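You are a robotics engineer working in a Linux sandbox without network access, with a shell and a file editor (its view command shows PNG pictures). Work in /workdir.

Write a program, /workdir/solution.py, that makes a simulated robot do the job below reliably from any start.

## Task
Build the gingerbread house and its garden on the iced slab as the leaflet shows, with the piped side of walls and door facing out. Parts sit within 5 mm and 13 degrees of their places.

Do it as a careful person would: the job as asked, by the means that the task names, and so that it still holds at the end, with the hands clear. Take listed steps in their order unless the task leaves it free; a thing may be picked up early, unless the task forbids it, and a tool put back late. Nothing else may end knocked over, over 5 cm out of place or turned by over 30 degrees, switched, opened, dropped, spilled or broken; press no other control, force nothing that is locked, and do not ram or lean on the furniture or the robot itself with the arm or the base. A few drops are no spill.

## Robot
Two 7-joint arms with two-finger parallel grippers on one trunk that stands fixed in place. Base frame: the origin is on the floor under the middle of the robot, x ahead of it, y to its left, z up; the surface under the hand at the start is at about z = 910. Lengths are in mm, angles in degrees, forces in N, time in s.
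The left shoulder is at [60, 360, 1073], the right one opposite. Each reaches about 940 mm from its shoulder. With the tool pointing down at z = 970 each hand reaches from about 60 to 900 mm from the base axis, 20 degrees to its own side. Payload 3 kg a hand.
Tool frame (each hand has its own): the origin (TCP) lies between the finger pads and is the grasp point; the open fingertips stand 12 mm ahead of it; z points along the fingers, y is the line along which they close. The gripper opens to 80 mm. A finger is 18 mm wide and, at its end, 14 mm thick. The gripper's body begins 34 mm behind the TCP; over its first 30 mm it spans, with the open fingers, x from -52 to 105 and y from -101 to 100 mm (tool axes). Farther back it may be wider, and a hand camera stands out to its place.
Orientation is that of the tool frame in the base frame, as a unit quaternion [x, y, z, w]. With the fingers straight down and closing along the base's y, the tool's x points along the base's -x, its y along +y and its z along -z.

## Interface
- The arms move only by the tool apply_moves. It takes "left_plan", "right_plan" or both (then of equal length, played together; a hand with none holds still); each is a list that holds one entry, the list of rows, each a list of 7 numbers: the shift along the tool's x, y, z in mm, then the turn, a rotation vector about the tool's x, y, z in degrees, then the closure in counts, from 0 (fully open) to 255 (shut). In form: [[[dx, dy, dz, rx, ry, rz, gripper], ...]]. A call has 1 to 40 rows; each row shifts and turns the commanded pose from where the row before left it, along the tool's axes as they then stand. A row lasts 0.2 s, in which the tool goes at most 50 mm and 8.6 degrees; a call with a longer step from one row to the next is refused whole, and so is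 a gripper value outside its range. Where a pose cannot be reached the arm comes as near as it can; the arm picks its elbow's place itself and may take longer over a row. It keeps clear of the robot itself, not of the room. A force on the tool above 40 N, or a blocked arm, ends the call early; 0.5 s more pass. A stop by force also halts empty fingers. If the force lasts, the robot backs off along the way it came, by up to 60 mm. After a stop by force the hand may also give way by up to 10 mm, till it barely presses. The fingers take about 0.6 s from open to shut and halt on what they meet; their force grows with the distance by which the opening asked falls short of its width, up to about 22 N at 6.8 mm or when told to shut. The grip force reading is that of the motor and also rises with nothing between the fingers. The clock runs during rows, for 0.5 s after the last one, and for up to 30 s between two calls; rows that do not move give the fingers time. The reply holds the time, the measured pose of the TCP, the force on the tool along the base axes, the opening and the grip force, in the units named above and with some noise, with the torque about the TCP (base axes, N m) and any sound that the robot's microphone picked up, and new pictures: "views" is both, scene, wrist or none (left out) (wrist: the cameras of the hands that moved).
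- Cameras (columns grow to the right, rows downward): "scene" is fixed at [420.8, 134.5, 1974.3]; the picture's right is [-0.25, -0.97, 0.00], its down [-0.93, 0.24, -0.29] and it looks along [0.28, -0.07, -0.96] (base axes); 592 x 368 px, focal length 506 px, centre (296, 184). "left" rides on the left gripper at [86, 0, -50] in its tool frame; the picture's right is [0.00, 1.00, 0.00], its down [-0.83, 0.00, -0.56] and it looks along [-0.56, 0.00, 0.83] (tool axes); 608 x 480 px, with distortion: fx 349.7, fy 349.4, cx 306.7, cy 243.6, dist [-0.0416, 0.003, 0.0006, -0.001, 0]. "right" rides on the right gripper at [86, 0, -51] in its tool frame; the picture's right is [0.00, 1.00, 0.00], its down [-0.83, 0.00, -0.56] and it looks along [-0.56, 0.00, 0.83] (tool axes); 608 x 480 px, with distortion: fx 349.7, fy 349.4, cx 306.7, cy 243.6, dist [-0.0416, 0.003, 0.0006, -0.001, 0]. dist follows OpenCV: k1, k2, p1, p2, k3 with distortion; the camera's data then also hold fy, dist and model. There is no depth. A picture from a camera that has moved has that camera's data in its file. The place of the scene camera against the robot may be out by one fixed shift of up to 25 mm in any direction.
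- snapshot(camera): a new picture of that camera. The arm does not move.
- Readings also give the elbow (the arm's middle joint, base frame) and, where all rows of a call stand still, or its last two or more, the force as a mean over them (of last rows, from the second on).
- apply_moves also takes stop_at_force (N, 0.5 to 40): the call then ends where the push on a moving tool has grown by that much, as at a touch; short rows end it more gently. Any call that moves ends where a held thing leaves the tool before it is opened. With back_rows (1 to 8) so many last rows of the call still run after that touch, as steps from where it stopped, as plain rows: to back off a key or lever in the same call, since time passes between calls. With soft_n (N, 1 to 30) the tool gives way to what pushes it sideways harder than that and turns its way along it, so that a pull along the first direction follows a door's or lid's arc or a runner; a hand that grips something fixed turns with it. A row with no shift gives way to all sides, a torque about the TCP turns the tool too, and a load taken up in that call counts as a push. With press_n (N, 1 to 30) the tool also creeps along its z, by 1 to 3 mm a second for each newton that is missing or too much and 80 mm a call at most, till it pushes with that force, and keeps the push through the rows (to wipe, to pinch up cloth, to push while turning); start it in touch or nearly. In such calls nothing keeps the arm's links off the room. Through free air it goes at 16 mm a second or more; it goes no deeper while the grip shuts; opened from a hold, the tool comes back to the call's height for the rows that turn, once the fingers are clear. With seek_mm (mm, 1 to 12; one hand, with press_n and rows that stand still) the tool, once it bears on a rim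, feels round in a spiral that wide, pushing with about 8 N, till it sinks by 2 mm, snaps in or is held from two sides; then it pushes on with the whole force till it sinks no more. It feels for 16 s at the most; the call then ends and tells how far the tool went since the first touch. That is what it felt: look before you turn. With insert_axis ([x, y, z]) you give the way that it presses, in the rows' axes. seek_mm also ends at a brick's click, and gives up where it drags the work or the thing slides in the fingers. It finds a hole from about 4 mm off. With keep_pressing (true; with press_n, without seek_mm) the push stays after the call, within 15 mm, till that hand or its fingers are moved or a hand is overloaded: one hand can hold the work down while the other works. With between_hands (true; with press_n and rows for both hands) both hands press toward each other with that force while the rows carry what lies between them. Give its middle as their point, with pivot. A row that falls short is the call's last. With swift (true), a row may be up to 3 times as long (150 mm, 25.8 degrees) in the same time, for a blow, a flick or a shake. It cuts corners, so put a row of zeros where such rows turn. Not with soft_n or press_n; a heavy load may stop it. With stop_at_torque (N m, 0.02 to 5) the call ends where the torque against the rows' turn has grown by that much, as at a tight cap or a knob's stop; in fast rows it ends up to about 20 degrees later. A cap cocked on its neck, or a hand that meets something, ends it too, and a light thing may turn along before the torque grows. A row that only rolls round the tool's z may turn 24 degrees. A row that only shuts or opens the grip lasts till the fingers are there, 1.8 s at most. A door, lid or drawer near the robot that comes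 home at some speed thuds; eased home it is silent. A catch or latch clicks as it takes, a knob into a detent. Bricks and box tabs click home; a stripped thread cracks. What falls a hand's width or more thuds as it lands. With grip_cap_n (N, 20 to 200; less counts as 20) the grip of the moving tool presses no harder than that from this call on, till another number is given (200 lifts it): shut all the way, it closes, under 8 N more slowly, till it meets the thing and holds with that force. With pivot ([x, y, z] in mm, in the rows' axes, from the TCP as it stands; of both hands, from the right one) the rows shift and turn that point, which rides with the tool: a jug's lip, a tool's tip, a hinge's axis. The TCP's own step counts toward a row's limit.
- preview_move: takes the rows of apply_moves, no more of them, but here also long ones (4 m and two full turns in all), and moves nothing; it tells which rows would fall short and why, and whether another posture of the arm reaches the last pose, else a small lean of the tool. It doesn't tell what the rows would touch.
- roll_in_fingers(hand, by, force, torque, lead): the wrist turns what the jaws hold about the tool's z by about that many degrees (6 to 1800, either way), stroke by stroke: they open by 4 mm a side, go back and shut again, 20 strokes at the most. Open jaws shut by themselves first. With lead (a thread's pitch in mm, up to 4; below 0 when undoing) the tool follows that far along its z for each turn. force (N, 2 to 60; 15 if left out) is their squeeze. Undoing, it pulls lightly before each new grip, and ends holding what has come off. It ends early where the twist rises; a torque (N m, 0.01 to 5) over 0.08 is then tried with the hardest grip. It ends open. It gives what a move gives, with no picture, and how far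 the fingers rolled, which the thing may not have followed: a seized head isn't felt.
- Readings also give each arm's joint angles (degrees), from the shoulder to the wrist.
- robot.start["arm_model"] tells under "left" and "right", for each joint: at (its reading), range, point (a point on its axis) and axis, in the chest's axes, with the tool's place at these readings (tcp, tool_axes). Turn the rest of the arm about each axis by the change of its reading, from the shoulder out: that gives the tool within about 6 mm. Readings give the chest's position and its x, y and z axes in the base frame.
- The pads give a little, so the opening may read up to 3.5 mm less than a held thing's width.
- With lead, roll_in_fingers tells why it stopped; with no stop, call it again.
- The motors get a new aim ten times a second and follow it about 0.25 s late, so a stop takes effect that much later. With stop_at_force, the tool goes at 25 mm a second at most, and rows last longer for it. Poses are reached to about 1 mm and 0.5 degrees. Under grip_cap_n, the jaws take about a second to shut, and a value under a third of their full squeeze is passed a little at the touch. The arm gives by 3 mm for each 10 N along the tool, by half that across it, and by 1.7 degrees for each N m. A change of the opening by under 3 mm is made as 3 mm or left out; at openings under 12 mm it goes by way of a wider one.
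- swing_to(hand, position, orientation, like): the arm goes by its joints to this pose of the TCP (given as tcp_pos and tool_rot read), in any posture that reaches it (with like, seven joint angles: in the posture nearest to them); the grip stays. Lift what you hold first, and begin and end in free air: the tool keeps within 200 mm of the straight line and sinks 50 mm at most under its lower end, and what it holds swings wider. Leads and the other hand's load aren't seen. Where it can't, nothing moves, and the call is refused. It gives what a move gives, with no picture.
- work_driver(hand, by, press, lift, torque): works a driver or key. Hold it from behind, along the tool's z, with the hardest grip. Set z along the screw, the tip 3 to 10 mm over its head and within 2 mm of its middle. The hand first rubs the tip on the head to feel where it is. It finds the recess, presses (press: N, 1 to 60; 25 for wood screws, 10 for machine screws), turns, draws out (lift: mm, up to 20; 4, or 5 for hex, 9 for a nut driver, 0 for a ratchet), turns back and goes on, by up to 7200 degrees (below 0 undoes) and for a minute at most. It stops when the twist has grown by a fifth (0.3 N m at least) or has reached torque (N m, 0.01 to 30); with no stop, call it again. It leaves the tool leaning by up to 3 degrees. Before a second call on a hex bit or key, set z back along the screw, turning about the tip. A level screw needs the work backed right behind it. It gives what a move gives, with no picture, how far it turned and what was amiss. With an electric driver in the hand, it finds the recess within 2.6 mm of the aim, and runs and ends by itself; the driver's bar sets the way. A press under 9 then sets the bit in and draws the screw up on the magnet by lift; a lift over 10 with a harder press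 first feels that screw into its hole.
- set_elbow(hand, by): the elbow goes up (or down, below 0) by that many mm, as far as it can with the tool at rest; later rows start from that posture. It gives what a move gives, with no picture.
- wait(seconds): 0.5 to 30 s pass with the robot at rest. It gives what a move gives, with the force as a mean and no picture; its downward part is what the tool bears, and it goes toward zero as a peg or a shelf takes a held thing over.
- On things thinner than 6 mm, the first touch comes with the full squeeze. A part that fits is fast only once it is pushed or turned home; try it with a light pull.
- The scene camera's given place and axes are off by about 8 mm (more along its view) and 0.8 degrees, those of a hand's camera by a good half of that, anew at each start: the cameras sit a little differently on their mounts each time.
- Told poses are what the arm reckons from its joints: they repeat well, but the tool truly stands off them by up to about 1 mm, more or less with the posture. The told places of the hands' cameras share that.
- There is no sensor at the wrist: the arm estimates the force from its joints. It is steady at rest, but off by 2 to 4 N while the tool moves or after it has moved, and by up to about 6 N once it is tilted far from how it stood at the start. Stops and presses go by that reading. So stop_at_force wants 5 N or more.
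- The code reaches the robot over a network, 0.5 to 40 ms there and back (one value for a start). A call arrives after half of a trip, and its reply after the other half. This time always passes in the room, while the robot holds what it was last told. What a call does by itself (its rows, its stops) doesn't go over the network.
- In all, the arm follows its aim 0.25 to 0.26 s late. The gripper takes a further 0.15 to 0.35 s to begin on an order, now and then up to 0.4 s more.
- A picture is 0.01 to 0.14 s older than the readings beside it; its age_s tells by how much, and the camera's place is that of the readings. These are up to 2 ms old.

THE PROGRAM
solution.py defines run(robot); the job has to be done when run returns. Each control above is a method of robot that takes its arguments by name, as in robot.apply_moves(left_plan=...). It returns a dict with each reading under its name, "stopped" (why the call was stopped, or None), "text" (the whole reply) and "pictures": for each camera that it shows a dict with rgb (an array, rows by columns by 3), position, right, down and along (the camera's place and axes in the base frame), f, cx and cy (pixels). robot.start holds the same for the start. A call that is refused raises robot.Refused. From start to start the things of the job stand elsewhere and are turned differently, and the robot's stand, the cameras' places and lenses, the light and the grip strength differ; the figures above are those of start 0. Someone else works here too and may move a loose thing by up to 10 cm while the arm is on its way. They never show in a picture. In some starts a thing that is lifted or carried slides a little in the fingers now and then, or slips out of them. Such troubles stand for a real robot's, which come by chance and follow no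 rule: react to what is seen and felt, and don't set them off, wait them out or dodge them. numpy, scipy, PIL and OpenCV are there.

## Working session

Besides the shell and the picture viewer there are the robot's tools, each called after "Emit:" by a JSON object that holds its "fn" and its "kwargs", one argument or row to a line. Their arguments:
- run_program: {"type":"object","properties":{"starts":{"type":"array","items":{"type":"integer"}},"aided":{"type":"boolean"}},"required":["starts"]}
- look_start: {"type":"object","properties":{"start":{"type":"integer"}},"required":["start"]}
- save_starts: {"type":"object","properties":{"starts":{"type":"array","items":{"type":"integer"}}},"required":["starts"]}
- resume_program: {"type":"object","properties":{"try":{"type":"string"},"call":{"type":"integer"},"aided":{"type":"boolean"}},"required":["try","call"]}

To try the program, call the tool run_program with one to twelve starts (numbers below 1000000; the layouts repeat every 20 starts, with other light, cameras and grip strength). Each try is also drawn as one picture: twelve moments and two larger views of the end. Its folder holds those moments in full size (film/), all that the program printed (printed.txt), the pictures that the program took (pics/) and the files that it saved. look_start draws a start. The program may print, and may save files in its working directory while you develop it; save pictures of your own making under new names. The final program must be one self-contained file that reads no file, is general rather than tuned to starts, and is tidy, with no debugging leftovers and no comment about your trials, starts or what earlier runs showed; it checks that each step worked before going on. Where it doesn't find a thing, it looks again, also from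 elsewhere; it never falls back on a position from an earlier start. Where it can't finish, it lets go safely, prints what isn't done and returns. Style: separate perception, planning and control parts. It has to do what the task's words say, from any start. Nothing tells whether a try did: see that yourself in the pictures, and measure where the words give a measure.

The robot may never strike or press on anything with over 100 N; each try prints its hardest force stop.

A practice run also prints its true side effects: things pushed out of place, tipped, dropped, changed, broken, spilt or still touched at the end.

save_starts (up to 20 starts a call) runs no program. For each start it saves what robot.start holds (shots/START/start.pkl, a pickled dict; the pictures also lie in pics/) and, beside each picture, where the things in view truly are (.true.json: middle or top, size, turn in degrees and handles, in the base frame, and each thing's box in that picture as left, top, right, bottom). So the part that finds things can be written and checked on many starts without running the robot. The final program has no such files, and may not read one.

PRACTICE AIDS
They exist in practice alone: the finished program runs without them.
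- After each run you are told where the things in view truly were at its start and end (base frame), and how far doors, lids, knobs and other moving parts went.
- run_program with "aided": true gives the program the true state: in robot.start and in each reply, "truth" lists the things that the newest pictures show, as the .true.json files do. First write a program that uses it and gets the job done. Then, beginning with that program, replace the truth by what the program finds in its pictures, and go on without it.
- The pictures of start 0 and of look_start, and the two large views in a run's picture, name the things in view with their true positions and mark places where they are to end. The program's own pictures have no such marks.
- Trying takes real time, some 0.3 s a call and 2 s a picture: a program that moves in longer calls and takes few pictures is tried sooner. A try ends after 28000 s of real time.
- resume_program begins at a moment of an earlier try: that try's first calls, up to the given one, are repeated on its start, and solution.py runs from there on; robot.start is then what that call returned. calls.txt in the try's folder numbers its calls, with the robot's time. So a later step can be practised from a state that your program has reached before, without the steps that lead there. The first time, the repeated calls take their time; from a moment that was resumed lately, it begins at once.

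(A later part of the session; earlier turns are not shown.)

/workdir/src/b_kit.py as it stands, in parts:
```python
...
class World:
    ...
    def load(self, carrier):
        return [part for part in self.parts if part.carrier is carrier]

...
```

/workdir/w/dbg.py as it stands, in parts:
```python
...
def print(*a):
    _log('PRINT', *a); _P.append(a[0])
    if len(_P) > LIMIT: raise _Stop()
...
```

```bash
cd /workdir; cat w/dbg.py; cat w/cl.sh; cat w/sum.sh; cat w/rdrop.py; cat w/ds.py; cat w/x.py; ls runs | tail -12
```

```text
# ---- debugging aids
import pickle as _pk, time as _time, traceback as _tb
np.set_printoptions(precision=2, suppress=True, linewidth=200)
_N = dict(call=0, shot=0, truth={}, part=None)
_F = open('log.txt', 'w')
def _log(*a): _F.write(' '.join([f"[{_N['call']} {_time.process_time():.0f}s]", *map(str, a)]) + '\n'); _F.flush()
_print = print
_P = []
class _Stop(Exception): pass
LIMIT, RESUME, DROPS, UNTIL, SKIP, TRIES, FROM = 9, None, {}, None, (), 4, None
def print(*a):
    _log('PRINT', *a); _P.append(a[0])
    if len(_P) > LIMIT: raise _Stop()
class _Spy:
    def __init__(s, r): s.r = r; s.start = r.start; s.Refused = r.Refused; s.last = r.start
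    def __getattr__(s, n):
        def f(**k):
            _N['call'] += 1
            rep = getattr(s.r, n)(**k)
            if rep.get('truth'): _N['truth'] = rep['truth']
            if n != 'snapshot':
                s.last = rep
                t = [l[:260] for l in rep.get('text', '').split('\n') if l and not l.startswith(('left_', 'right_', 'chest', 't:', 'left joints allow', 'right joints allow', 'stops so far', 'truth'))]
                if t: _log('   TEXT', t)
            return rep
        return f
_rig_init = Rig.__init__
def _ri(s, robot, world): _rig_init(s, _Spy(robot), world); _N['rig'] = s
Rig.__init__ = _ri
_shot = Rig.shot
def _sh(s, arm, picture=None):
    picture = picture or s.robot.snapshot(camera=arm.side)["pictures"][arm.side]
    shot = _shot(s, arm, picture); _N['shot'] += 1; shot.n = _N['shot']
    w = s.world
    _pk.dump(dict(jpg=cv2.imencode('.jpg', np.asarray(picture['rgb']), [cv2.IMWRITE_JPEG_QUALITY, 97, cv2.IMWRITE_JPEG_SAMPLING_FACTOR, cv2.IMWRITE_JPEG_SAMPLING_FACTOR_444])[1],
        picture={k: v for k, v in picture.items() if k != 'rgb'}, side=arm.side, call=_N['call'], truth=_N['truth'],
        hands=[(a.gap, a.pose) for a in s.arms], mounts=[(a.camera.mount.value, a.camera.gains) for a in s.arms],
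        world={t.name: (t.pose, t.carrier.name if t.carrier else None) for t in w.scene() + [w.backdrop] if t.known}), open(f's{shot.n:03d}.pkl', 'wb'))
    return shot
Rig.shot = _sh
_fit = fit
def fit(unknowns, shots, scene, *a, **k):
    r = _fit(unknowns, shots, scene, *a, **k)
    if not _N.get('quiet'): _log('  fit', [getattr(s, 'n', 0) for s in shots], *[f'{u.thing.name} ' + '+'.join(f'{sum(m.matched for m in u.matches if m.shot is s)}/{sum(m.expected for m in u.matches if m.shot is s)}' for s in shots) + f' d{u.offset.value}' for u in unknowns])
    else: _N['quiet'].append(f'{unknowns[0].matched}/{unknowns[0].expected}')
    return r
def _true(part):
    T = _N['truth']; T = T.get('things', []) if isinstance(T, dict) else T
    T = [t for t in T if 'centre' in t and part.name.split()[-1] in t['name']]
    if not T or not part.known: return ''
    t = min(T, key=lambda t: np.linalg.norm(t['centre'] - part.middle))
    return f"belief-truth {part.middle - t['centre']} size {t.get('size')}"
def _wrap(cls, name, after=None, before=None):
    f = getattr(cls, name)
    def g(s, *a, **k):
        if before: before(s, *a, **k)
        r = f(s, *a, **k)
        if after: after(s, r, *a, **k)
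        return r
    setattr(cls, name, g)
def _q(s, r, part, shots, guesses):
    q = _N.pop('quiet'); _log('  recognise', [x.n for x in shots], part.name, f'{r:.2f}', *q[1:], part.middle, 'x', part.pose[:3, 0], 'z', part.pose[:3, 2], _true(part))
_wrap(Finder, 'recognise', _q, lambda s, *a: _N.__setitem__('quiet', ['']))
_wrap(Carry, 'measure', lambda s, r, *a: _log('  measured', untwist(inverse(s.world.slab.pose @ s.goal) @ s.part.pose) if hasattr(s, 'goal') else '', 'in hand', untwist(s.part.local @ s.grip.pose), _true(s.part)))
_wrap(Finder, 'in_place', lambda s, r, part, shots: _log('  IN PLACE', part.name, r, np.array(misfit(part, s.world.slab.pose @ part.seat)), apply(part.local, part.shape.middle) - apply(part.seat, part.shape.middle), _true(part)))
_wrap(Arm, 'feel_way', lambda s, r, *a, **k: _log('  feel', s.side, f'short {r:.1f}', s.force))
_wrap(Arm, 'play', lambda s, r, poses, **k: _M.write(f"{_N['call']} {s.side} {len(poses)} {untwist(inverse(poses[-1]) @ s.pose) if poses else None} {s.pose[:3, 3]} {s.force} {s.gap} {s.rig.robot.last[s.side + '_finger_force']} {s.joints.round().astype(int)} {str(r)[:30] if r else ''}\n"))
_M = open('moves.txt', 'w', buffering=1)
_wrap(Arm, 'press', lambda s, r, *a, **k: _log('  press', s.side, s.force, s.pose[:3, 3]))
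_wrap(Arm, 'set_opening', lambda s, r, gap: gap != 80 and _log('  opening', s.side, gap, s.gap, s.rig.robot.last[s.side + '_finger_force']))
_wrap(Builder, 'plan', lambda s, t, part, target: _log('  plan', part.name, *([f'| {h.arm.side} g{h.grip.cost:.1f} c{h.cost:.1f} gap{h.gap} at{h.grip.pose[:3, 3]} z{h.tool[:3, 2]}' for h in t] if t else ['NONE'])))
_wrap(Arm, 'holds', lambda s, r, *a: (not r or s.grip_force < 5) and _log('  holds', s.side, r, a, s.gap, s.grip_force))
_wrap(Slider, 'relocate', lambda s, r, move: _log('  slid', s.tray.name, move, s.moved, heading(s.tray.pose[:3, 0])))
_persist = persist
def _things(w): return [w.slab, w.rack, w.board, w.backdrop, *w.parts]
def _save(what):
    b = _N['builder']; _N['step'] = _N.get('step', 0) + 1
    _pk.dump(dict(what=what, call=_N['call'], shot=_N['shot'], world={t.name: (t.local, t.carrier.name if t.carrier else None) for t in _things(b.world)},
        arms=[(a.camera.mount.value, a.camera.gains, a.closure) for a in b.rig.arms], moved=b.slab.moved, mishap=b.mishap,
        start={k: b.rig.robot.start[k] for k in ('arm_model', 'chest position')}), open(f"st{_N['call']:04d}.pkl", 'wb'))
def persist(what, attempts, step, *a):
    if attempts < 6: return _persist(what, attempts, step, *a)
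    if UNTIL and UNTIL in what: raise _Stop()
    if any(k in what for k in SKIP): return True
    def logged(*a): _log('=====', what); _save(what); step(*a)
    if not _persist(what, TRIES, logged, *a): print('FAILED', what); _N['builder'].mishap = False; _BAD.append(what)
    return True
_BAD = []
_review = Builder.review
Builder.review = lambda s, parts: _review(s, [p for p in parts if not any(p.name in w for w in _BAD) and not any(k in p.name for k in SKIP)])
_plan_shove = plan_shove
def plan_shove(arms, world, part):
    r = _plan_shove(arms, world, part); _log('  SHOVE', part.name, *((r[0].side, r[1][:3, 3], r[1][:3, 2], r[2], r[3]) if r else ['NONE'])); return r
_binit, _steps = Builder.__init__, Builder.steps
def _bi(s, robot):
    _N['builder'] = s
    if not RESUME: return _binit(s, robot)
    d = _N['resumed'] = _pk.load(open('/workdir/runs/' + RESUME, 'rb'))
    for k, v in d['start'].items(): robot.start.setdefault(k, v)
    _binit(s, robot); _N['call'], _N['shot'] = d['call'], d['shot']; names = {t.name: t for t in _things(s.world)}
    for n, (p, c) in d['world'].items(): names[n].local, names[n].carrier = p, names.get(c)
    for a, (m, g, c) in zip(s.rig.arms, d['arms']): a.camera.mount.value, a.camera.gains, a.closure = m, g, c
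    s.slab.moved, s.mishap, s.rig.lowest = d['moved'], d['mishap'], TABLE + 50
def _st(s):
    steps = _steps(s)
    return steps[[x[0] for x in steps].index(FROM or _N['resumed']['what']):] if RESUME else steps
Builder.__init__, Builder.steps = _bi, _st
_travel = Rig.travel
def _tr(s, arm, target):
    load = s.world.load(arm.hand)
    if load and load[0].name in DROPS:
        path = s.path_to(arm, target); far = np.r_[0, np.cumsum([stride(a, b) for a, b in itertools.pairwise(path)])]
        s.make_way(arm, path); arm.follow(path[:max(3, np.searchsorted(far, min(DROPS.pop(load[0].name), far[-1])))], 24)
        _log('  DROP at', load[0].middle); arm.set_opening(80)
        raise Setback('forced drop')
    _travel(s, arm, target)
Rig.travel = _tr
_run = run
def run(robot):
    try: _run(robot)
    except _Stop: pass
    except Exception: _log(_tb.format_exc()); _print(_tb.format_exc()[-600:])
    _print(len(_P), 'prints;', *[p for p in _P if p.startswith('FAILED')], _P[-1:])
    _log('END', _N['rig'].robot.last.get('t'))
#!/bin/bash
# cl.sh run fromcall tocall [grep -v] : compact log
awk -v a=$2 -v b=$3 '{n=substr($1,2)+0} n>=a && n<=b' /workdir/runs/$1/log.txt | sed -E 's/ size .*//; s/  */ /g; s/-0\. /0 /g; s/ 0\. / 0 /g; s/( [0-9]+\/[0-9]+){4,}/ ../; s/([0-9]\.[0-9])[0-9]+ /\1 /g' | grep -Ev "IN PLACE.*True| fit |opening|${4:-XXXX}" | cut -c1-${W:-230}
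#!/bin/bash
# sum.sh run : steps with trouble
grep -E "PRINT|IN PLACE.*False|END|DROP|slid|heard|Trace|Error" /workdir/runs/$1/log.txt | sed 's/ size .*//; s/  */ /g' | cut -c1-${W:-200}
LIMIT,TRIES=40,3
_run2=run
def run(robot):
    rng=np.random.default_rng(int(abs(np.sum(robot.start['left_joint angles'])+np.sum(robot.start['right_tcp_pos']))*10)+int(np.asarray(robot.start['pictures']['left']['rgb']).sum()))
    names=[p.name for p in World().parts]
    DROPS.update({names[rng.choice(k)]:int(rng.uniform(50,260)) for k in ([4,5,5],[6,7],[8],[9,10,10],[11,12,13],[14,15],[16,17])})
    _log('DROPS',DROPS)
    _run2(robot)
"loads the shots that dbg.py saved in a run folder"
from lib import *
def world_of(d):
    w=World();names={t.name:t for t in [w.slab,w.rack,w.board,w.backdrop,*w.parts]}
    for n,(p,c) in d['world'].items(): names[n].local=p
    for n,(p,c) in d['world'].items():
        if c in names: names[n].put_on(names[c])
    return w
class Run:
        s.d={int(f[-7:-4]):f for f in glob.glob(f'/workdir/runs/{path}/s[0-9]*.pkl')}
        s.cams={'left':Camera(),'right':Camera()}
        s.last=s.raw(max(s.d))
        for c,(m,g) in zip(s.cams.values(),s.last['mounts']): c.mount.value=m;c.gains=g
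    def raw(s,n): return pickle.load(open(s.d[n],'rb'))
    def world(s,n=None): return world_of(s.last if n is None else s.raw(n))
    def shot(s,n):
        d=s.raw(n);p=dict(d['picture']);p['rgb']=cv2.imdecode(d['jpg'],1)
        sh=Shot(p,s.cams[d['side']],[Thing('hand',hand_shape(round(g)),pose=q) for g,q in d['hands']]);sh.n=n
        return sh
def crop(shot,point,h=60,scale=3,things=(),img=None):
    im=np.uint8(shot.rgb[:,:,::-1]) if img is None else np.uint8(np.dstack([img]*3)*255)
    im=cv2.resize(im,None,fx=scale,fy=scale,interpolation=cv2.INTER_CUBIC)
    for t in things:
        for c in t.colours:
            l,_=outline(t,c,[],shot.pose[:3,3])
            for p in shot.project(apply(t.pose,l)): cv2.circle(im,tuple(np.int32((p+.5)*scale)),1,(255,0,255),-1)
    c=np.int32(shot.project(np.array(point,float))*scale);H=h*scale
    im=cv2.copyMakeBorder(im,H,H,H,H,0);c=np.clip(c,0,[im.shape[1]-2*H,im.shape[0]-2*H])
    return cv2.rotate(im[c[1]:c[1]+2*H,c[0]:c[0]+2*H],cv2.ROTATE_180)
def recal(st):
    r=Run(f'008_start{st}');m,P=pickle.load(open('recal.pkl','rb'))[st]
    for k,c in r.cams.items(): c.mount.value=m[k]
    w=r.world();w.slab.pose=P
    return r,w
def plan_view(shot,frame,xr,yr,z,s=3,shape=None):
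    a=np.arange(yr[1],yr[0],-1/s);b=np.arange(xr[1],xr[0],-1/s);A,B=np.meshgrid(a,b)
    uv=shot.project(apply(frame,np.dstack([B,A,A*0+z]))).astype('f4')
    im=np.uint8(np.clip(cv2.remap(shot.rgb,uv[...,0],uv[...,1],cv2.INTER_CUBIC),0,255))[:,:,::-1].copy()
    for v in range(int(yr[0])//20*20+20,int(yr[1]),20): x=int((yr[1]-v)*s);cv2.putText(im,str(v),(x-10,im.shape[0]-12),0,.35,(255,0,0));cv2.line(im,(x,im.shape[0]-8),(x,im.shape[0]),(255,0,0))
    for v in range(int(xr[0])//20*20+20,int(xr[1]),20): y=int((xr[1]-v)*s);cv2.putText(im,str(v),(9,y+3),0,.35,(255,0,0));cv2.line(im,(0,y),(8,y),(255,0,0))
    if shape:
        for c,p in shape.pieces:
            cv2.polylines(im,[cv2.convexHull(np.int32(np.c_[(yr[1]-p[:,1])*s,(xr[1]-p[:,0])*s]))],True,(0,255,0),1)
    return im
def refit_tray(w,tray,shots):
    parts=w.load(tray);pieces=[(c,apply(p.local,k)) for p in parts for c,k in p.shape.pieces]
    t=Thing('t',Shape(tray.shape.pieces+pieces),('brown','green'),tray.pose);u=Unknown(t,[10,10,.5,0,0,4]);fit([u],shots,[],(8,4,3,2));tray.pose=t.pose
    t.colours=('wood','brown','green');u2=Unknown(t,[.01]*6);fit([u2],shots,[],(4,2));return u,u2
def state_world(run,call):
    d=pickle.load(open(f'/workdir/runs/{run}/st{call:04d}.pkl','rb'));w=World();names={t.name:t for t in [w.slab,w.rack,w.board,w.backdrop,*w.parts]}
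    for n,(p,c) in d['world'].items(): names[n].local,names[n].carrier=p,names.get(c)
    return w
class FA:
    def __init__(s,side): s.side=side;s.shoulder=np.array([60,360 if side=='left' else -360,1073.])
ARMS=[FA('left'),FA('right')]
def show(plan): return [f'{h.arm.side} g{h.grip.cost:.1f} c{h.cost:.1f} gap{h.gap} {h.part[:3,3]} z{h.tool[:3,2]}' for h in plan] if plan else None
RESUME='028_start144/st0866.pkl'
FROM='check the house'
UNTIL='right fence'
032_start140
033_start140
034_start144
035_start130
035_start132
035_start137
035_start138
035_start145
036_start150
036_start151
036_start152
036_start153
```

```bash
cd /workdir; cat src/c_vision.py
```

```text
# --------------------------------------------------------------------------------------------
# Perception: pictures, colours, coarse search and edge fitting
# --------------------------------------------------------------------------------------------

CAMERA_IN_TOOL = shift(86.05, 0, -51) @ turn(z=90) @ turn(x=-34.23)
LOOKALIKES = {
    "dark": ("black", "brown", "chocolate", "cocoa", "green", "hand", "red", "stripe"),
    "chocolate": ("black", "brown", "cocoa", "dark", "hand"),
    "brown": ("black", "chocolate", "cocoa", "dark", "piping", "red", "stripe"),
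    "cocoa": ("black", "brown", "chocolate", "dark", "hand", "piping", "red", "stripe"),
    "piping": ("", "black", "dark", "green", "hand", "pink", "white", "wood", "yellow"),
    "white": ("", "hand", "pink", "piping"),
    "wood": ("brown", "chocolate", "cocoa", "green", "yellow"),
    "pink": ("", "red", "white"),
    "stripe": ("brown", "chocolate", "cocoa", "dark", "hand", "red"),
    "red": ("dark", "hand", "stripe"), "green": ("hand", "stripe"), "yellow": ("hand", "piping")}
CLOSE_UP = 170.0


def ramp(values, zero_at, one_at):
    return np.clip((values - zero_at) / (one_at - zero_at), 0, 1)


class Offset:
    """An unknown small correction of a pose, with its expected spread in mm and degrees."""

    def __init__(self, spread):
        self.spread = np.maximum(spread, 1e-4)
        self.value = np.zeros(6)


class Camera:
    """What is learnt about a hand camera: how it sits on its mount, and how it shows white."""

    def __init__(self):
        self.mount = Offset([4, 4, 8, 0.5, 0.5, 0.5])
        self.gains = np.ones(3, np.float32)


class Shot:
    """One picture, together with the hands as they stood when it was taken."""

    def __init__(self, picture, camera, hands=()):
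        self.rgb, self.camera, self.hands = np.asarray(picture["rgb"], np.float32), camera, list(hands)
        left, _, right = np.linalg.svd(np.array([picture["right"], picture["down"], picture["along"]], float).T)
        self.told = shift(*picture["position"])
        self.told[:3, :3] = left @ right
        self.focal = np.array([picture["f"], picture.get("fy", picture["f"])])
        self.centre = np.array([picture["cx"], picture["cy"]])
        self.distortion = np.asarray(picture.get("dist", np.zeros(5)), float)
        self.error = Offset([0.35, 0.35, 0.35, 0.03, 0.03, 0.03])
        self.cues = {}

    @property
    def pose(self):
        return self.told @ twist(self.camera.mount.value) @ twist(self.error.value)

    def project(self, points):
        local = apply(inverse(self.pose), points)
        x, y = np.moveaxis(np.clip(local[..., :2] / np.maximum(local[..., 2:], 1), -2, 2), -1, 0)
        k1, k2, p1, p2, k3 = self.distortion
        r2 = x * x + y * y
        gain = 1 + r2 * (k1 + r2 * (k2 + r2 * k3))
        flat = np.stack([x * gain + 2 * p1 * x * y + p2 * (r2 + 2 * x * x),
                         y * gain + p1 * (r2 + 2 * y * y) + 2 * p2 * x * y], -1)
        return flat * self.focal + self.centre

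    def shows(self, pixels, border=4):
        return ((pixels > border) & (pixels < np.array(self.rgb.shape[1::-1]) - 1 - border)).all(-1)

    def cue(self, colour):
        """For each pixel, from 0 to 1, how much it looks like the given colour of the kit."""
        if colour not in self.cues:
            self.cues[colour] = colour_cue(cv2.GaussianBlur(self.rgb, (0, 0), 0.6) * self.camera.gains, colour)
        return self.cues[colour]


def colour_cue(rgb, colour):
    red, green, blue = np.moveaxis(np.log(rgb + 12), -1, 0)
    warmth, yellowness = red - green, green - blue
    grey = rgb.mean(2)
    if colour in ("dark", "chocolate"):
        surround = cv2.morphologyEx(grey, cv2.MORPH_CLOSE, np.ones((61, 61) if colour == "dark" else (15, 15), np.uint8))
        return ramp(grey / (surround + 1), 0.65, 0.35) if colour == "dark" else ramp(grey / (surround + 1), 0.8, 0.5)
    if colour in ("brown", "cocoa", "piping"):
        rust, not_red = warmth - 0.4 * yellowness, ramp(warmth - yellowness, 1.0, 0.6)
        if colour == "cocoa":
            return ramp(rust + 0.3 * ramp(grey, 100, 0), 0.2, 0.45) * not_red
        brown = ramp(rust, 0.18, 0.38) * not_red
        return brown if colour == "brown" else 1 - np.maximum(brown, ramp(grey, 55, 30))
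    if colour == "red":
        return ramp(warmth - yellowness, 0.25, 0.65)
    if colour == "stripe":
        return ramp(cv2.morphologyEx(warmth - 0.8 * np.maximum(yellowness, 0), cv2.MORPH_TOPHAT, np.ones((31, 31), np.uint8)), 0.1, 0.4)
    if colour == "green":
        return ramp(-warmth, 0.15, 0.45)
    if colour == "yellow":
        return ramp(yellowness - 1.3 * warmth, 0.45, 0.75) * ramp(-warmth, 0.4, 0.2)
    if colour == "wood":
        return ramp(yellowness - 0.3 * warmth, 0.14, 0.28)
    if colour == "pink":
        return ramp(warmth - yellowness, 0.12, 0.25) * ramp(yellowness, 0.15, 0.0)
    return ramp(np.abs(warmth) + np.abs(yellowness), 0.36, 0.16) * ramp(grey, 50, 90)


def sample(image, pixels):
    pixels = pixels.astype(np.float32)
    return cv2.remap(image, pixels[..., 0], pixels[..., 1], cv2.INTER_LINEAR)


def cast(things, origin, points):
    """What the lines of sight through points meet first: its distance, its index and its colour."""
    rays = unit(points - origin)
    depth, owner, colour = np.full(len(rays), np.inf), np.full(len(rays), -1), np.full(len(rays), "", "U12")
    for index, thing in enumerate(things):
        pose = thing.pose
        distance, piece = thing.shape.hit(apply(inverse(pose), origin), rays @ pose[:3, :3])
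        nearer = distance < depth
        depth[nearer], owner[nearer], colour[nearer] = distance[nearer], index, thing.shape.colours[piece[nearer]]
    return depth, owner, colour


def outline(thing, colour, others, eye, focal=350.0):
    """The points of a thing's edges that part one of its colours from other colours, seen from eye.

    Returns the points in the thing's frame, and for each a step out of the colour: one pixel,
    or in a close-up about half a millimetre.
    """
    local, directions, normals, colours = thing.shape.edges
    local_eye = apply(inverse(thing.pose), eye)
    keep = (np.einsum("nfk,nk->nf", normals, local_eye - local).max(1) > 0) & (colours == colour)
    local, normals, sight = local[keep], normals[keep], local[keep] - local_eye
    distance = np.linalg.norm(sight, axis=1)
    across = unit(np.cross(sight, directions[keep])) * np.maximum(distance, CLOSE_UP)[:, None] / focal
    probes = apply(thing.pose, local + np.array([-1.2, -0.1, 0.1, 2.5, -2.5, 1.2])[:, None, None] * across)
    depth, owner, met = (a.reshape(6, -1) for a in cast([thing, *others], eye, probes.reshape(-1, 3)))
    inside = (owner == 0) & (met == colour)
    outside = ~np.isin(met, (colour, *LOOKALIKES[colour])) & ((owner == 0) | (depth > distance - 4))
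    forwards = inside[0] & inside[1] & outside[2] & outside[3]
    backwards = inside[5] & inside[2] & outside[1] & outside[4]
    across = across * np.where(forwards, 1, -1)[:, None]
    rounding = unit(across) - normals.sum(1) / (1 + dot(normals[:, 0], normals[:, 1]))
    on_silhouette = np.where(forwards, owner[2], owner[1]) != 0
    local = local + thing.shape.bevel * on_silhouette[:, None] * dot(rounding, unit(across)) * unit(across)
    return local[forwards | backwards], across[forwards | backwards]


def edge_slopes(points, normals, camera, focal, frame):
    """How far edge points move in a picture as they shift along and turn about a frame's axes."""
    seen = apply(inverse(camera), points)
    pull = normals * focal / seen[:, 2:]
    pull = np.c_[pull, -(pull * seen[:, :2]).sum(1) / seen[:, 2]] @ camera[:3, :3].T @ frame[:3, :3]
    return np.c_[pull, np.radians(np.cross(apply(inverse(frame), points), pull))]


class EdgeMatch:
    """The outline of one of a thing's colours, paired with the edges that a picture shows near it."""

    def __init__(self, thing, colour, others, shot, reach):
        self.thing, self.colour, self.shot = thing, colour, shot
        local, across = outline(thing, colour, [*others, *shot.hands], shot.pose[:3, 3], shot.focal[0])
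        pixels = shot.project(apply(thing.pose, local))
        seen = shot.shows(pixels)
        self.expected = int(seen.sum())
        self.local, self.normals, self.targets = np.zeros((0, 3)), np.zeros((0, 2)), np.zeros((0, 2))
        if self.expected:
            local, pixels = local[seen], pixels[seen]
            normals = self.image_normals(local, across[seen], pixels)
            offsets, found = self.find_edges(pixels, normals, reach)
            self.local, self.normals = local[found], (normals / dot(normals, normals))[found]
            self.targets = (pixels + normals * offsets[:, None])[found]

    def image_normals(self, local, across, pixels):
        sight = local - apply(inverse(self.thing.pose), self.shot.pose[:3, 3])
        along = self.shot.project(apply(self.thing.pose, local + np.cross(unit(sight), across))) - pixels
        outwards = self.shot.project(apply(self.thing.pose, local + across)) - pixels
        normals = unit(along[:, ::-1] * [1, -1])
        return normals * np.sign(dot(normals, outwards)) * np.maximum(CLOSE_UP / np.sqrt(dot(sight, sight)), 1)

    def find_edges(self, pixels, normals, reach):
        """Along each normal: where the colour ends, first by its cue and then by the light's mix."""
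        steps = np.arange(-reach - 2, reach + 2.01, 0.5)
        cue = sample(self.shot.cue(self.colour), pixels[:, None] + steps[:, None] * normals[:, None])
        kernel = np.array([[1, 1, 1, 1, 0, -1, -1, -1, -1]], np.float32) / 4
        drop, steps = cv2.filter2D(cue, -1, kernel)[:, 4:-4], steps[4:-4]
        best = (drop * np.exp(-0.4 * (steps / reach) ** 2)).argmax(1)
        rows = np.arange(len(best))
        fine = steps[best][:, None] + np.arange(-3, 3.01, 0.25)
        light = (sample(self.shot.rgb, pixels[:, None] + fine[..., None] * normals[:, None]) / 255) ** 2
        contrast = unit(light[:, -8:].mean(1) - light[:, :8].mean(1))
        profile = np.einsum("nsk,nk->ns", light, contrast)
        slope = cv2.GaussianBlur(profile[:, 4:] - profile[:, :-4], (7, 1), 1.5)
        peak = slope[:, 2:-2].argmax(1) + 2
        before, top, after = (slope[rows, peak + k] for k in (-1, 0, 1))
        between = np.clip(0.5 * (before - after) / np.minimum(before - 2 * top + after, -1e-6), -1, 1)
        return fine[rows, peak + 2] + 0.25 * between, drop[rows, best] > 0.35

    def residuals(self):
        return ((self.shot.project(apply(self.thing.pose, self.local)) - self.targets) * self.normals).sum(1)

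    @property
    def matched(self):
        return int((np.abs(self.residuals()) < 1.2).sum())

    def slopes(self, frame):
        return edge_slopes(apply(self.thing.pose, self.local), self.normals, self.shot.pose, self.shot.focal, frame)


class Unknown:
    """A thing whose pose is to be fitted, and how it may move along and about a frame's axes."""

    def __init__(self, thing, spread, frame=None):
        self.thing, self.offset = thing, Offset(spread)
        self.frame = shift(*thing.middle) if frame is None else frame
        self.local = inverse(self.frame) @ thing.pose
        self.expected = self.matched = 0

    @property
    def support(self):
        """The share of the expected outline that the pictures bear out."""
        return self.matched / max(self.expected, 12)

    @property
    def refuted(self):
        """Whether enough of the outline should be in view to tell that the thing is not there."""
        return self.matched < 0.5 * self.expected - 4

    @property
    def merit(self):
        return 2 * self.matched - self.expected

    @property
    def pose(self):
        return self.frame @ twist(self.offset.value) @ self.local


def fit(unknowns, shots, scene, reaches=(6, 4, 2.5, 2), calibrate=False):
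    """Moves things, and within their own accuracy the cameras, till outlines and pictures agree."""
    offsets = [unknown.offset for unknown in unknowns] + [shot.error for shot in shots]
    offsets += list({shot.camera.mount for shot in shots}) if calibrate else []
    column = {offset: slice(6 * k, 6 * k + 6) for k, offset in enumerate(offsets)}
    stiffness = np.concatenate([offset.spread for offset in offsets]) ** -2.0
    for reach in reaches:
        matches = [(unknown, EdgeMatch(unknown.thing, colour, [t for t in scene if t is not unknown.thing], shot, reach))
                   for unknown in unknowns for colour in unknown.thing.colours for shot in shots]
        for tolerance in (reach / 2, reach / 3, reach / 4, reach / 4):
            normal = np.diag(stiffness)
            gradient = stiffness * np.concatenate([offset.value for offset in offsets])
            for unknown, match in matches:
                residuals = match.residuals()
                slopes = np.zeros((len(residuals), len(stiffness)))
                slopes[:, column[unknown.offset]] = match.slopes(unknown.frame @ shift(*unknown.offset.value[:3]))
                for offset in (match.shot.error, match.shot.camera.mount):
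                    if offset in column:
                        slopes[:, column[offset]] = -match.slopes(match.shot.pose)
                weights = 1 / (tolerance ** 2 + residuals ** 2) / (1 + (residuals / (3 * tolerance)) ** 2)
                normal += slopes.T @ (slopes * weights[:, None])
                gradient += slopes.T @ (residuals * weights)
            step = np.linalg.solve(normal, -gradient)
            for offset in offsets:
                offset.value = offset.value + step[column[offset]]
            for unknown in unknowns:
                unknown.thing.pose = unknown.pose
    for unknown in unknowns:
        unknown.matches = [match for owner, match in matches if owner is unknown]
        unknown.expected = sum(match.expected for match in unknown.matches)
        unknown.matched = sum(match.matched for match in unknown.matches)
    return unknowns[0].support


def fill(canvas, pixels, value):
    cv2.fillConvexPoly(canvas, cv2.convexHull(np.int32(np.round(pixels * 8))), value, shift=3)


class Clues:
    """Where pictures show each colour, apart from the things that are known."""

    def __init__(self, shots, scene):
        self.shots, self.scene, self.maps = shots, scene, {}

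    def evidence(self, shot, colour):
        """From 0 to 1; zero where a hand is in the way or a known thing explains the colour."""
        if (shot, colour) not in self.maps:
            silent, back = np.zeros(shot.rgb.shape[:2], np.uint8), inverse(shot.pose)
            for thing in [*self.scene, *shot.hands]:
                for piece_colour, corners in thing.shape.pieces:
                    if piece_colour in (colour, "hand", *LOOKALIKES[colour]):
                        points = apply(thing.pose, corners)
                        if apply(back, points)[:, 2].min() > 15:
                            fill(silent, shot.project(points), 1)
            self.maps[shot, colour] = shot.cue(colour) * (cv2.dilate(silent, np.ones((7, 7), np.uint8)) == 0)
        return self.maps[shot, colour]


class Floor:
    """A picture's evidence for a colour, laid out on a level plane round a centre."""

    def __init__(self, clues, shot, colour, centre, half_size, cell):
        self.colour, self.centre, self.cell, self.eye = colour, centre, cell, shot.pose[:3, 3]
        self.half = int(half_size / cell)
        steps = np.arange(-self.half, self.half + 1) * cell
        self.evidence = sample(clues.evidence(shot, colour), shot.project(centre + np.dstack(np.meshgrid(steps, steps, [0]))))

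    def cells(self, points):
        """Where points fall on the plane as the camera sees them, in cells from its centre."""
        sight = points - self.eye
        on_plane = self.eye + sight * (self.centre[2] - self.eye[2]) / np.minimum(sight[..., 2:], -1)
        return (on_plane - self.centre)[..., :2] / self.cell

    def agreement(self, shape, pose, rim):
        """How well the patches that a shape shows of this colour fit, for each cell of its middle."""
        middle = self.cells(apply(pose, shape.middle))
        cells, grow = self.cells(apply(pose, shape.corners)) - middle, max(1, round(rim / self.cell))
        half = min(int(np.abs(cells).max()) + grow + 1, self.half)
        inside, whole = np.zeros((2, 2 * half + 1, 2 * half + 1), np.uint8)
        fill(whole, cells + half, 1)
        rows, columns = np.nonzero(whole)
        ground = self.centre + np.c_[columns - half + middle[0], rows - half + middle[1], 0 * rows] * self.cell
        depth, _, colours = cast([Thing("trial", shape, pose=pose)], self.eye, ground)
        inside[rows, columns], whole[rows, columns] = colours == self.colour, np.isfinite(depth)
        around = cv2.dilate(inside, np.ones((2 * grow + 1,) * 2, np.uint8)) - inside
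        if inside.sum() < 0.65 * whole.sum():
            around *= whole
        template = np.float32(inside / max(inside.sum(), 1) - around / max(around.sum(), 1))
        return cv2.filter2D(self.evidence, -1, template, borderType=cv2.BORDER_CONSTANT)


def sweep(shape, colour, clues, centre, turns, radius, lifts=(0,), cell=1.5, rim=4):
    """Tries a shape at each given orientation, with its middle anywhere near centre.

    Returns (score, pose) for the best place at each orientation, best first. Each picture
    adds up to 1 to the score.
    """
    half_size = radius + 1.5 * shape.radius + 2 * max(np.abs(lifts))
    floors = [Floor(clues, shot, colour, centre, half_size, cell) for shot in clues.shots
              if shot.shows(shot.project(centre), -350 * radius / np.linalg.norm(shot.pose[:3, 3] - centre))]
    steps = np.arange(-radius, radius + cell / 2, cell)
    middles = centre + np.stack(np.meshgrid(steps, steps, lifts), -1).reshape(len(steps), -1, 3)
    lookups = [floor.cells(middles) + floor.half for floor in floors]
    results = []
    for orientation in turns:
        pose = placed_at(centre, orientation) @ shift(*-shape.middle)
        scores = np.zeros(middles.shape[:2])
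        for floor, lookup in zip(floors, lookups):
            scores += sample(floor.agreement(shape, pose, rim), lookup)
        best = np.unravel_index(scores.argmax(), scores.shape)
        results.append((float(scores[best]), shift(*middles[best] - centre) @ pose))
    return sorted(results, key=lambda result: -result[0])
```

```bash
cd /workdir; W=260 w/cl.sh 036_start151 160 215; awk '$1>=176 && $1<=206' runs/036_start151/moves.txt | sed -E 's/  */ /g' | cut -c1-220
```

```text
[160 82s] TEXT ['the left wrist leant on something, up to 8 N']
[160 82s] PRINT Setback (ready the wafer roll): the left arm did not arrive (stopped in row 7 (left hand): the arm was blocked; the commanded pose is now the measured one).
[160 82s] ===== ready the wafer roll
[161 83s] TEXT ['the left wrist leant on something, up to 8 N']
[162 83s] TEXT ['the left wrist leant on something, up to 7 N']
[164 83s] TEXT ['the left wrist leant on something, up to 7 N']
[166 83s] TEXT ['the left wrist leant on something, up to 8 N']
[167 86s] recognise [39, 40, 41] wafer roll 0.9 .. [428.4 -80.3 916.46] x [-0.2 0 -0.96] z [ 0.0 -1. 0 ] belief-truth [-0.5 -0.3 0.46]
[167 88s] plan wafer roll | right g1.5 c0.6 gap31 at[-7.5 0 56. ] z[0 0 -1.] | right g1.5 c0.6 gap31 at[-7.5 0 56. ] z[0 0 -1.]
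[168 88s] TEXT ['the left wrist leant on something, up to 8 N']
[170 88s] TEXT ['the left wrist leant on something, up to 7 N']
[171 88s] TEXT ['the left wrist leant on something, up to 7 N']
[172 88s] TEXT ['the left wrist leant on something, up to 8 N']
[173 88s] TEXT ['the left wrist leant on something, up to 7 N', "stopped in row 8 (right hand): the force on the tool changed by as much as was asked; the commanded pose now lies on the row's line, as far along as the tool got"]
[173 88s] feel right short 4.4 [-1. 0.4 -0.2]
[174 88s] TEXT ['the left wrist leant on something, up to 8 N']
[174 88s] PRINT Setback (ready the wafer roll): the fingers met something on their way to it.
[174 88s] PRINT FAILED ready the wafer roll
[174 88s] ===== ready the red gumdrop
[175 89s] TEXT ['the left wrist leant on something, up to 8 N']
[176 89s] TEXT ['the left wrist leant on something, up to 7 N']
[178 89s] TEXT ['the left wrist leant on something, up to 8 N']
[180 89s] TEXT ['the left wrist leant on something, up to 8 N']
[181 90s] recognise [43, 44, 45] red gumdrop 0.9 .. [ 514.3 -250.9 920.8 ] x [ 0 0.0 -1. ] z [-0.9 0.1 0 ] 
[181 92s] plan red gumdrop | right g3.8 c2.7 gap39 at[ 6.8 0 15.79] z[ 0.6 -0.0 -0.77] | right g3.8 c1.2 gap39 at[ 6.8 0 15.79] z[ 0.3 0.5 -0.77]
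[182 92s] TEXT ['the left wrist leant on something, up to 4 N']
[187 92s] feel right short 0.3 [-1.6 2.5 -1.9]
[193 92s] TEXT ['right hand out of reach, approached as far as the arm can: row 26 (row 26: joint 7 at its end (1 is at the shoulder); short by 1.0 mm and 4.0 degrees)', 'the left wrist leant on something, up to 5 N']
[195 93s] TEXT ['right hand out of reach, approached as far as the arm can: row 3 (row 3: joint 7 at its end (1 is at the shoulder); short by 1.0 mm and 4.0 degrees)']
[197 93s] TEXT ['right hand out of reach, approached as far as the arm can: row 2 (row 2: joint 7 at its end (1 is at the shoulder); short by 12.0 mm and 1.0 degrees)']
[199 93s] feel right short 1.2 [-0.9 1.5 -0.8]
[204 93s] PRINT Setback (ready the red gumdrop): the right arm did not arrive (out of reach).
[204 93s] ===== ready the red gumdrop
[213 95s] recognise [47, 48, 49] red gumdrop 0.9 .. [ 513.7 -250.4 920.06] x [ 0 -0.0 1. ] z [-0.9 0.1 0.01] 
[213 96s] plan red gumdrop | right g3.8 c2.9 gap39 at[ 6.8 0 15.79] z[ 0.6 -0.1 -0.77] | right g3.8 c1.2 gap39 at[ 6.8 0 15.79] z[ 0.3 0.5 -0.77]
176 right 1 [ 0.16 0.48 -0.2 -0.06 -0.22 0. ] [ 472. -226.9 1065.2] [-2.6 3. -1.8] 79.8 0.0 [ 19 -20 -1 141 -1 58 49] 
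178 right 17 [ 0.33 0.72 -0.34 -0.29 -0.1 0.26] [ 489.1 -293.6 1065.8] [-0.1 1.4 -1.6] 79.8 0.1 [ 30 -21 -20 140 -7 59 -46] 
180 right 13 [-1.1 -0.35 0.39 0.39 0.02 0.03] [ 544.2 -243.4 1069.8] [-2.1 -0.1 0.2] 79.8 0.0 [ 29 10 -16 103 1 96 -3] 
182 right 27 [ 0.27 -0.16 -0.58 0.11 -0.13 0.13] [ 471.3 -244.9 974.3] [-0.7 0.5 -0.7] 79.8 0.0 [ 19 -17 -9 159 -94 13 -74] 
184 right 1 [ 0.06 -0. -0.08 0. 0.15 0.01] [ 471.3 -244.9 974.4] [-0.7 0.4 -0.7] 39.4 0.0 [ 19 -17 -9 159 -94 13 -74] 
185 right 1 [-0.06 0. 0.08 0. -0.04 -0.01] [ 471.3 -244.9 974.3] [-0.6 0.5 -0.6] 39.4 0.0 [ 19 -17 -9 159 -94 13 -74] 
186 right 5 [-0.36 0.2 -0.34 0.06 0.3 -0.16] [ 487.4 -247.8 954.6] [-0.6 1.2 -1.8] 39.4 0.1 [ 19 -10 -10 154 -102 12 -65] 
187 right 9 [-0.18 -0.04 0.21 -0.06 -0.19 0.4 ] [ 509.9 -250.4 927.2] [-1.6 2.5 -1.9] 39.4 0.0 [ 19 -2 -11 148 -112 11 -54] 
188 right 1 [-0.14 0.13 -0.12 0. -0. -0. ] [ 509.7 -250.5 927.2] [-1.7 2.6 -1.9] 19.3 17.8 [ 19 -2 -11 148 -112 11 -54] 
189 right 1 [ 0. 0. 0. 0. -0. -0.] [ 509.7 -250.5 927.2] [-1.7 2.5 -2. ] 19.3 18.1 [ 19 -2 -11 148 -112 11 -54] 
190 right 1 [ 0. 0. 0. 0. -0. -0.] [ 509.7 -250.5 927.2] [-1.9 2.4 -1.9] 19.3 18.4 [ 19 -2 -11 148 -112 11 -54] 
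191 right 6 [-0.47 -0.27 -0.29 0.05 0.15 -0.17] [ 509.4 -250.1 947.4] [-0.1 1.3 -1.9] 19.3 18.2 [ 18 -6 -11 150 -105 10 -62] 
192 right 1 [-0.06 0. 0.08 -0. 0. 0. ] [ 509.4 -250.1 947.3] [-0.3 1.3 -1.8] 19.3 18.0 [ 18 -6 -11 150 -105 10 -62] 
193 right 58 [ -0.57 17.63 -32.7 22.74 -17.68 128.69] [ 533.2 -243.2 986.9] [-1.6 2.2 -1.9] 19.3 17.9 [ 86 -41 -82 149 -88 24 -208] out of reach
194 left 25 [ 0.5 -0.2 0.1 0.23 -0.23 -0. ] [ 389.5 499.8 1169.9] [ 0.2 -0.9 0.6] 30.6 0.0 [ -6 -38 -13 139 -8 79 -15] 
195 right 34 [ -1.12 15.37 -30.42 23.02 -17.54 127.32] [ 536.1 -242.7 985.5] [-2. 1.8 -0.5] 19.3 18.6 [ 86 -38 -83 148 -88 22 -209] out of reach
196 right 1 [-0.15 -0.25 -0.07 -0. -0. -0. ] [ 535.9 -242.9 985.4] [-2.2 1.9 -0.7] 19.3 18.2 [ 86 -38 -83 148 -88 22 -209] 
197 right 4 [ -2.95 -12.47 21.08 -0.39 -0.04 0.55] [ 537.7 -243.2 990.8] [-1.7 0.5 -3.8] 19.3 17.9 [ 87 -42 -82 148 -89 26 -209] out of reach
198 right 28 [ 0.22 0.59 0.51 -0.33 -0.14 -0.18] [ 510.3 -251.1 947.2] [-0.2 0.8 -3. ] 19.3 17.6 [ 89 -38 -79 154 -108 42 -78] 
199 right 6 [-0.69 -0.29 -0.98 0.08 0.14 0.08] [ 508.8 -250. 927.8] [-0.9 1.5 -0.8] 19.3 18.1 [ 93 -38 -84 153 -113 42 -73] 
200 right 1 [ 0.08 -0.01 0.06 0. -0. 0. ] [ 508.9 -250. 927.8] [-1.1 2.6 -0.6] 26.3 0.1 [ 93 -38 -84 153 -113 42 -73] 
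201 right 1 [-0. 0. 0. 0. -0. 0.] [ 508.9 -250. 927.8] [-1.2 2.5 -0.5] 26.3 0.1 [ 93 -38 -84 153 -113 42 -73] 
202 right 1 [-0. 0. 0. 0. -0. 0.] [ 508.9 -250. 927.8] [-1. 2.5 -0.7] 39.4 0.1 [ 93 -38 -84 153 -113 42 -73] 
203 right 1 [-0. 0. 0. 0. -0. 0.] [ 508.9 -250. 927.8] [-1.1 2.5 -0.5] 39.4 0.1 [ 93 -38 -84 153 -113 42 -73] 
204 right 8 [ 0.47 0.17 0.59 0. -0. 0. ] [ 471.8 -245.6 974. ] [-0.5 2.7 -3.3] 39.4 0.1 [ 78 -43 -66 160 -102 47 -81] 
205 right 28 [ 0.2 -0.2 0. -0.23 -0.23 -0.34] [ 389.8 -500.2 1170. ] [-1. 2.4 -0.3] 39.4 0.0 [ 34 -53 -40 136 -31 88 8] 
```

```bash
cd /workdir; python - <<'E'
import pickle,glob
import numpy as np
np.set_printoptions(precision=2,suppress=True,linewidth=200)
d=pickle.load(open(sorted(glob.glob('runs/036_start151/st0*.pkl'))[0],'rb'))
for s in ('left','right'):
    m=d['start']['arm_model'][s]
    for k,v in m.items(): print(s,k,np.array(v) if not isinstance(v,(str,dict)) else v)
print(d['start']['chest position'])
E
```

```text
left at [  6.56 -16.33   5.95 114.18   1.63  82.1   11.99]
left range [[-164.  164.]
 [ -99.   99.]
 [-164.  164.]
 [   6.  174.]
 [-164.  164.]
 [ -33.  179.]
 [-209.  119.]]
left point [[ 60.  360.    0. ]
 [ 60.  360.    0. ]
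 [-28.3 370.1 303.2]
 [ 49.  352.7 326.3]
 [431.6 268.7 355. ]
 [431.6 268.7 355. ]
 [517.6 250.4 248. ]]
left axis [[ 0.    0.   -1.  ]
 [ 0.11  0.99  0.  ]
 [ 0.28 -0.03 -0.96]
 [ 0.21  0.98  0.03]
 [-0.97  0.21  0.14]
 [ 0.21  0.98  0.  ]
 [ 0.   -0.    1.  ]]
left slides [False False False False False False False]
left tcp [517.6 250.5 148. ]
left tool_axes [[-1.  0.  0.]
 [ 0.  1.  0.]
 [-0.  0. -1.]]
right at [ 15.06  -0.86   4.64 106.38   0.08  74.5   19.69]
right range [[-164.  164.]
 [ -99.   99.]
 [-164.  164.]
 [   6.  174.]
 [-164.  164.]
 [ -33.  179.]
 [-209.  119.]]
right point [[  60.  -360.     0. ]
 [  60.  -360.     0. ]
 [  55.4 -361.2  316. ]
 [ 133.1 -333.4  317.2]
 [ 502.2 -201.3  294. ]
 [ 502.2 -201.3  294. ]
 [ 585.  -171.6  186.9]]
right axis [[ 0.    0.    1.  ]
 [-0.26  0.97  0.  ]
 [-0.01 -0.    1.  ]
 [-0.34  0.94 -0.  ]
 [ 0.91  0.32 -0.27]
 [-0.34  0.94  0.  ]
 [-0.    0.   -1.  ]]
right slides [False False False False False False False]
right tcp [ 585.  -171.6   86.9]
right tool_axes [[-1.  0.  0.]
 [ 0.  1.  0.]
 [-0.  0. -1.]]
[-0.0, 0.2, 1072.9]
```

```bash
cd /workdir; W=300 w/cl.sh 036_start151 1180 1240 | head -50; awk '$1>=1190 && $1<=1228' runs/036_start151/moves.txt | sed -E 's/  */ /g' | cut -c1-220
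```

```text
[1181 479s] feel left short 0.8 [-1.7 1. -0.4]
[1183 479s] measured [-0.3 -0.3 -0.4 0.0 0.2 -0.25] in hand [ 0.2 0.0 0.2 -0.1 0.0 0.03] belief-truth [-0.0 0.0 -0.4 ]
[1192 480s] ===== set in the red gumdrop
[1198 481s] recognise [319, 320, 321] red gumdrop 0.9 .. [ 513.3 -249.8 920.26] x [ 0 -0.0 1. ] z [-0.9 0.1 0.01] 
[1198 483s] plan red gumdrop | left g3.4 c3.7 gap39 at[ 5.7 0 19.89] z[ 0.7 -0.1 -0.65] | left g3.4 c8.4 gap39 at[ 5.7 0 19.89] z[ 0.5 -0.3 -0.77]
[1205 484s] feel left short 1.1 [-1.7 -0.6 -2.7]
[1214 485s] TEXT ['left hand out of reach, approached as far as the arm can: row 30 (row 30: joint 7 at its end (1 is at the shoulder); short by 9.0 mm and 5.0 degrees)']
[1216 485s] TEXT ['left hand out of reach, approached as far as the arm can: row 2 (row 2: joint 7 at its end (1 is at the shoulder); short by 4.0 mm and 2.0 degrees)']
[1216 485s] PRINT Setback (lowering the red gumdrop): the left arm did not arrive (out of reach).
[1220 486s] TEXT ['left hand out of reach, approached as far as the arm can: row 3 (row 3: joint 7 at its end (1 is at the shoulder); short by 8.0 mm and 4.0 degrees)']
[1222 487s] TEXT ['left hand out of reach, approached as far as the arm can: row 3 (row 3: joint 7 at its end (1 is at the shoulder); short by 7.0 mm and 4.0 degrees)']
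[1222 487s] PRINT Setback (lowering the red gumdrop): the left arm did not arrive (out of reach).
[1225 487s] TEXT ['left hand out of reach, approached as far as the arm can: row 2 (row 2: joint 7 at its end (1 is at the shoulder); short by 10.0 mm and 1.0 degrees)']
[1227 487s] feel left short 1.0 [-1.2 -0.6 -4.3]
[1232 487s] PRINT Setback (set in the red gumdrop): it does not go in as it is held.
[1232 487s] ===== set in the red gumdrop
[1239 489s] recognise [325, 326, 327] red gumdrop 0.9 .. [ 512.5 -250.0 920.1 ] x [-0.0 -0.0 1. ] z [-0.9 0.1 -0.02] belief-truth [ 0.5 -0.0 0.1 ]
1191 left 1 [-0. -0. 0. -0. 0. -0.] [ 620.8 232.4 1033.6] [-1.7 -0.9 -0.6] 79.7 0.1 [ 3 7 10 116 -1 57 13] 
1193 right 21 [-0.07 -0.43 0.29 -0.08 -0.17 0.02] [ 470.7 -225.6 1065.1] [-1.2 3.2 -1.5] 79.7 0.1 [ 20 -20 -2 141 -2 58 49] 
1195 right 17 [-0.07 -0.66 -0.01 -0.05 0.18 -0. ] [ 489.5 -292.8 1065.4] [-2.3 3.2 -0.9] 79.7 0.1 [ 29 -20 -19 140 -7 59 -46] 
1197 right 13 [ 1.03 0.19 0.09 -0.14 -0.28 -0.11] [ 545.4 -241.1 1023.7] [-2.6 1.6 1. ] 79.7 0.1 [ 29 12 -16 107 2 89 -3] 
1199 right 14 [-1.3 -0.8 -0.4 -0.11 0.23 0.11] [ 391.3 -500.8 1170.4] [-3. 2.7 -1.6] 79.7 0.1 [ 13 -42 -27 138 -18 82 -5] 
1200 left 31 [ 1.49 0.21 0.39 0.08 -0.38 -0.27] [ 460.8 -242. 966. ] [-1. -0.6 -4. ] 79.7 0.0 [ 41 31 24 101 -82 47 -70] 
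1202 left 1 [ 0.07 -0.1 -0.08 -0. -0. -0. ] [ 460.8 -241.9 966.1] [-0.9 -0.6 -4. ] 38.9 0.1 [ 41 31 24 101 -82 47 -70] 
1203 left 1 [-0.08 -0. 0.07 -0. -0. -0. ] [ 460.8 -241.9 966. ] [-1.1 -0.6 -4. ] 38.9 0.1 [ 41 31 24 101 -82 47 -70] 
1204 left 4 [-0.06 -0.54 -0.26 -0.15 -0.16 0.04] [ 478. -244.1 948.8] [-1.1 -0.3 -2.4] 38.9 0.1 [ 42 34 22 99 -84 47 -69] 
1205 left 9 [0.38 1.06 0.08 0.17 0.12 0.21] [ 504.8 -249.7 926.4] [-1.7 -0.6 -2.7] 38.9 0.1 [ 42 39 21 94 -86 46 -70] 
1206 left 1 [ 0.08 -0. -0.06 -0. -0. -0. ] [ 504.8 -249.7 926.5] [-1.7 -0.6 -2.8] 19.1 18.2 [ 42 39 21 94 -86 46 -70] 
1207 left 1 [-0. 0. -0. -0. -0. -0.] [ 504.8 -249.7 926.5] [-1.8 -0.6 -2.7] 19.1 18.4 [ 42 39 21 94 -86 46 -70] 
1208 left 1 [-0. 0. -0. -0. -0. -0.] [ 504.8 -249.7 926.5] [-1.8 -0.5 -2.7] 19.1 17.9 [ 42 39 21 94 -86 46 -70] 
1209 left 5 [ 0.35 -0.22 -0.27 -0.19 0.26 -0.09] [ 504.7 -248.4 946.6] [-2.2 0.8 -4.1] 19.1 18.0 [ 41 37 21 95 -85 46 -71] 
1210 left 1 [-0.16 -0.1 0.12 0.15 -0. -0.06] [ 504.7 -248.3 946.4] [-2.3 0.7 -4. ] 19.1 18.0 [ 41 37 21 95 -85 46 -71] 
1211 left 1 [-0. 0. 0. -0. -0. 0.] [ 504.7 -248.3 946.4] [-2.2 0.8 -4. ] 19.1 18.5 [ 41 37 21 95 -85 46 -71] 
1212 right 21 [-0.9 0.48 1.25 0. 0.35 -0.25] [ 708.2 -57.7 1125.4] [-3.1 2.3 1.1] 79.7 0.1 [ 34 37 -24 61 34 91 -108] 
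1214 left 47 [ -34.47 -125.65 0.07 -3.26 -6.32 -68.97] [574.3 -22.9 999. ] [-1.3 1.5 -3.9] 19.1 18.0 [ -14 19 49 122 -90 19 -208] out of reach
1215 right 21 [ 2. 1.6 0.3 -0.34 0. 0.46] [ 388. -498.4 1169.7] [-2.3 3.5 -0.4] 79.7 0.1 [ 15 -43 -28 138 -19 82 -3] 
1216 left 19 [ -34.35 -123.7 -0.43 -2.94 -6.3 -67.79] [574.9 -21. 999.3] [-1.4 0.4 -4. ] 19.1 18.2 [ -9 18 43 122 -90 16 -209] out of reach
1217 left 1 [ 0.03 0.06 0.07 -0. -0. 0. ] [574.9 -21. 999.2] [-1.6 0.4 -4. ] 19.1 17.5 [ -9 18 43 122 -90 16 -209] 
1218 right 21 [-0.67 1.29 2.66 -0.28 0.28 -0.1 ] [ 706.4 -58.5 1124. ] [-1.7 2.4 0.2] 79.7 0.0 [ 36 37 -28 62 36 92 -109] 
1220 left 19 [ -31.54 -118.16 -0.96 -2.67 -6.9 -65.1 ] [575.7 -14. 997.9] [-1.1 -0.5 -3.2] 19.1 18.0 [ 8 14 24 122 -89 10 -209] out of reach
1221 right 21 [-0.4 0.2 1.2 -0.23 0. -0.23] [ 390.4 -499.8 1168.8] [-2.9 4.3 -1.2] 79.7 0.0 [ 17 -44 -30 138 -20 82 -3] 
1222 left 19 [ -29.93 -112.98 -1.91 -2.42 -7.48 -62.03] [576.7 -8.6 997.6] [-2. -0.7 -3.3] 19.1 17.8 [ 30 13 -1 122 -90 5 -208] out of reach
1223 left 1 [-0.22 0.25 0.06 -0. 0. 0. ] [576.8 -8.3 997.5] [-1.5 -0.6 -3.3] 19.1 17.6 [ 30 13 -1 122 -90 5 -208] 
1224 left 1 [ 0.06 -0.07 0.03 -0. 0. 0. ] [576.8 -8.4 997.5] [-1.6 -0.5 -3.4] 19.1 17.8 [ 30 13 -1 122 -90 5 -208] 
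1225 left 4 [ 8.98 14.47 15.5 0.46 -0.15 -0.01] [ 576.1 -7.5 1004.5] [-0.7 -0.2 -4.1] 19.1 17.5 [ 30 12 -1 123 -90 5 -209] out of reach
1226 left 33 [-0.45 -0.34 -0.29 -0.34 0.14 0.22] [ 504.2 -248.2 946. ] [-1.2 0.5 -3.6] 19.1 17.9 [ 54 35 5 95 -77 39 -72] 
1227 left 6 [ 0.12 0.66 -0.7 0.21 -0.28 0.08] [ 504.1 -249.2 926.7] [-1.2 -0.6 -4.3] 19.1 17.9 [ 54 37 5 94 -78 39 -71] 
1228 left 1 [ 0. 0. 0. -0. -0. 0.] [ 504.1 -249.2 926.7] [-1.2 -0.6 -4.1] 26.2 0.1 [ 54 37 5 94 -78 39 -71] 
```

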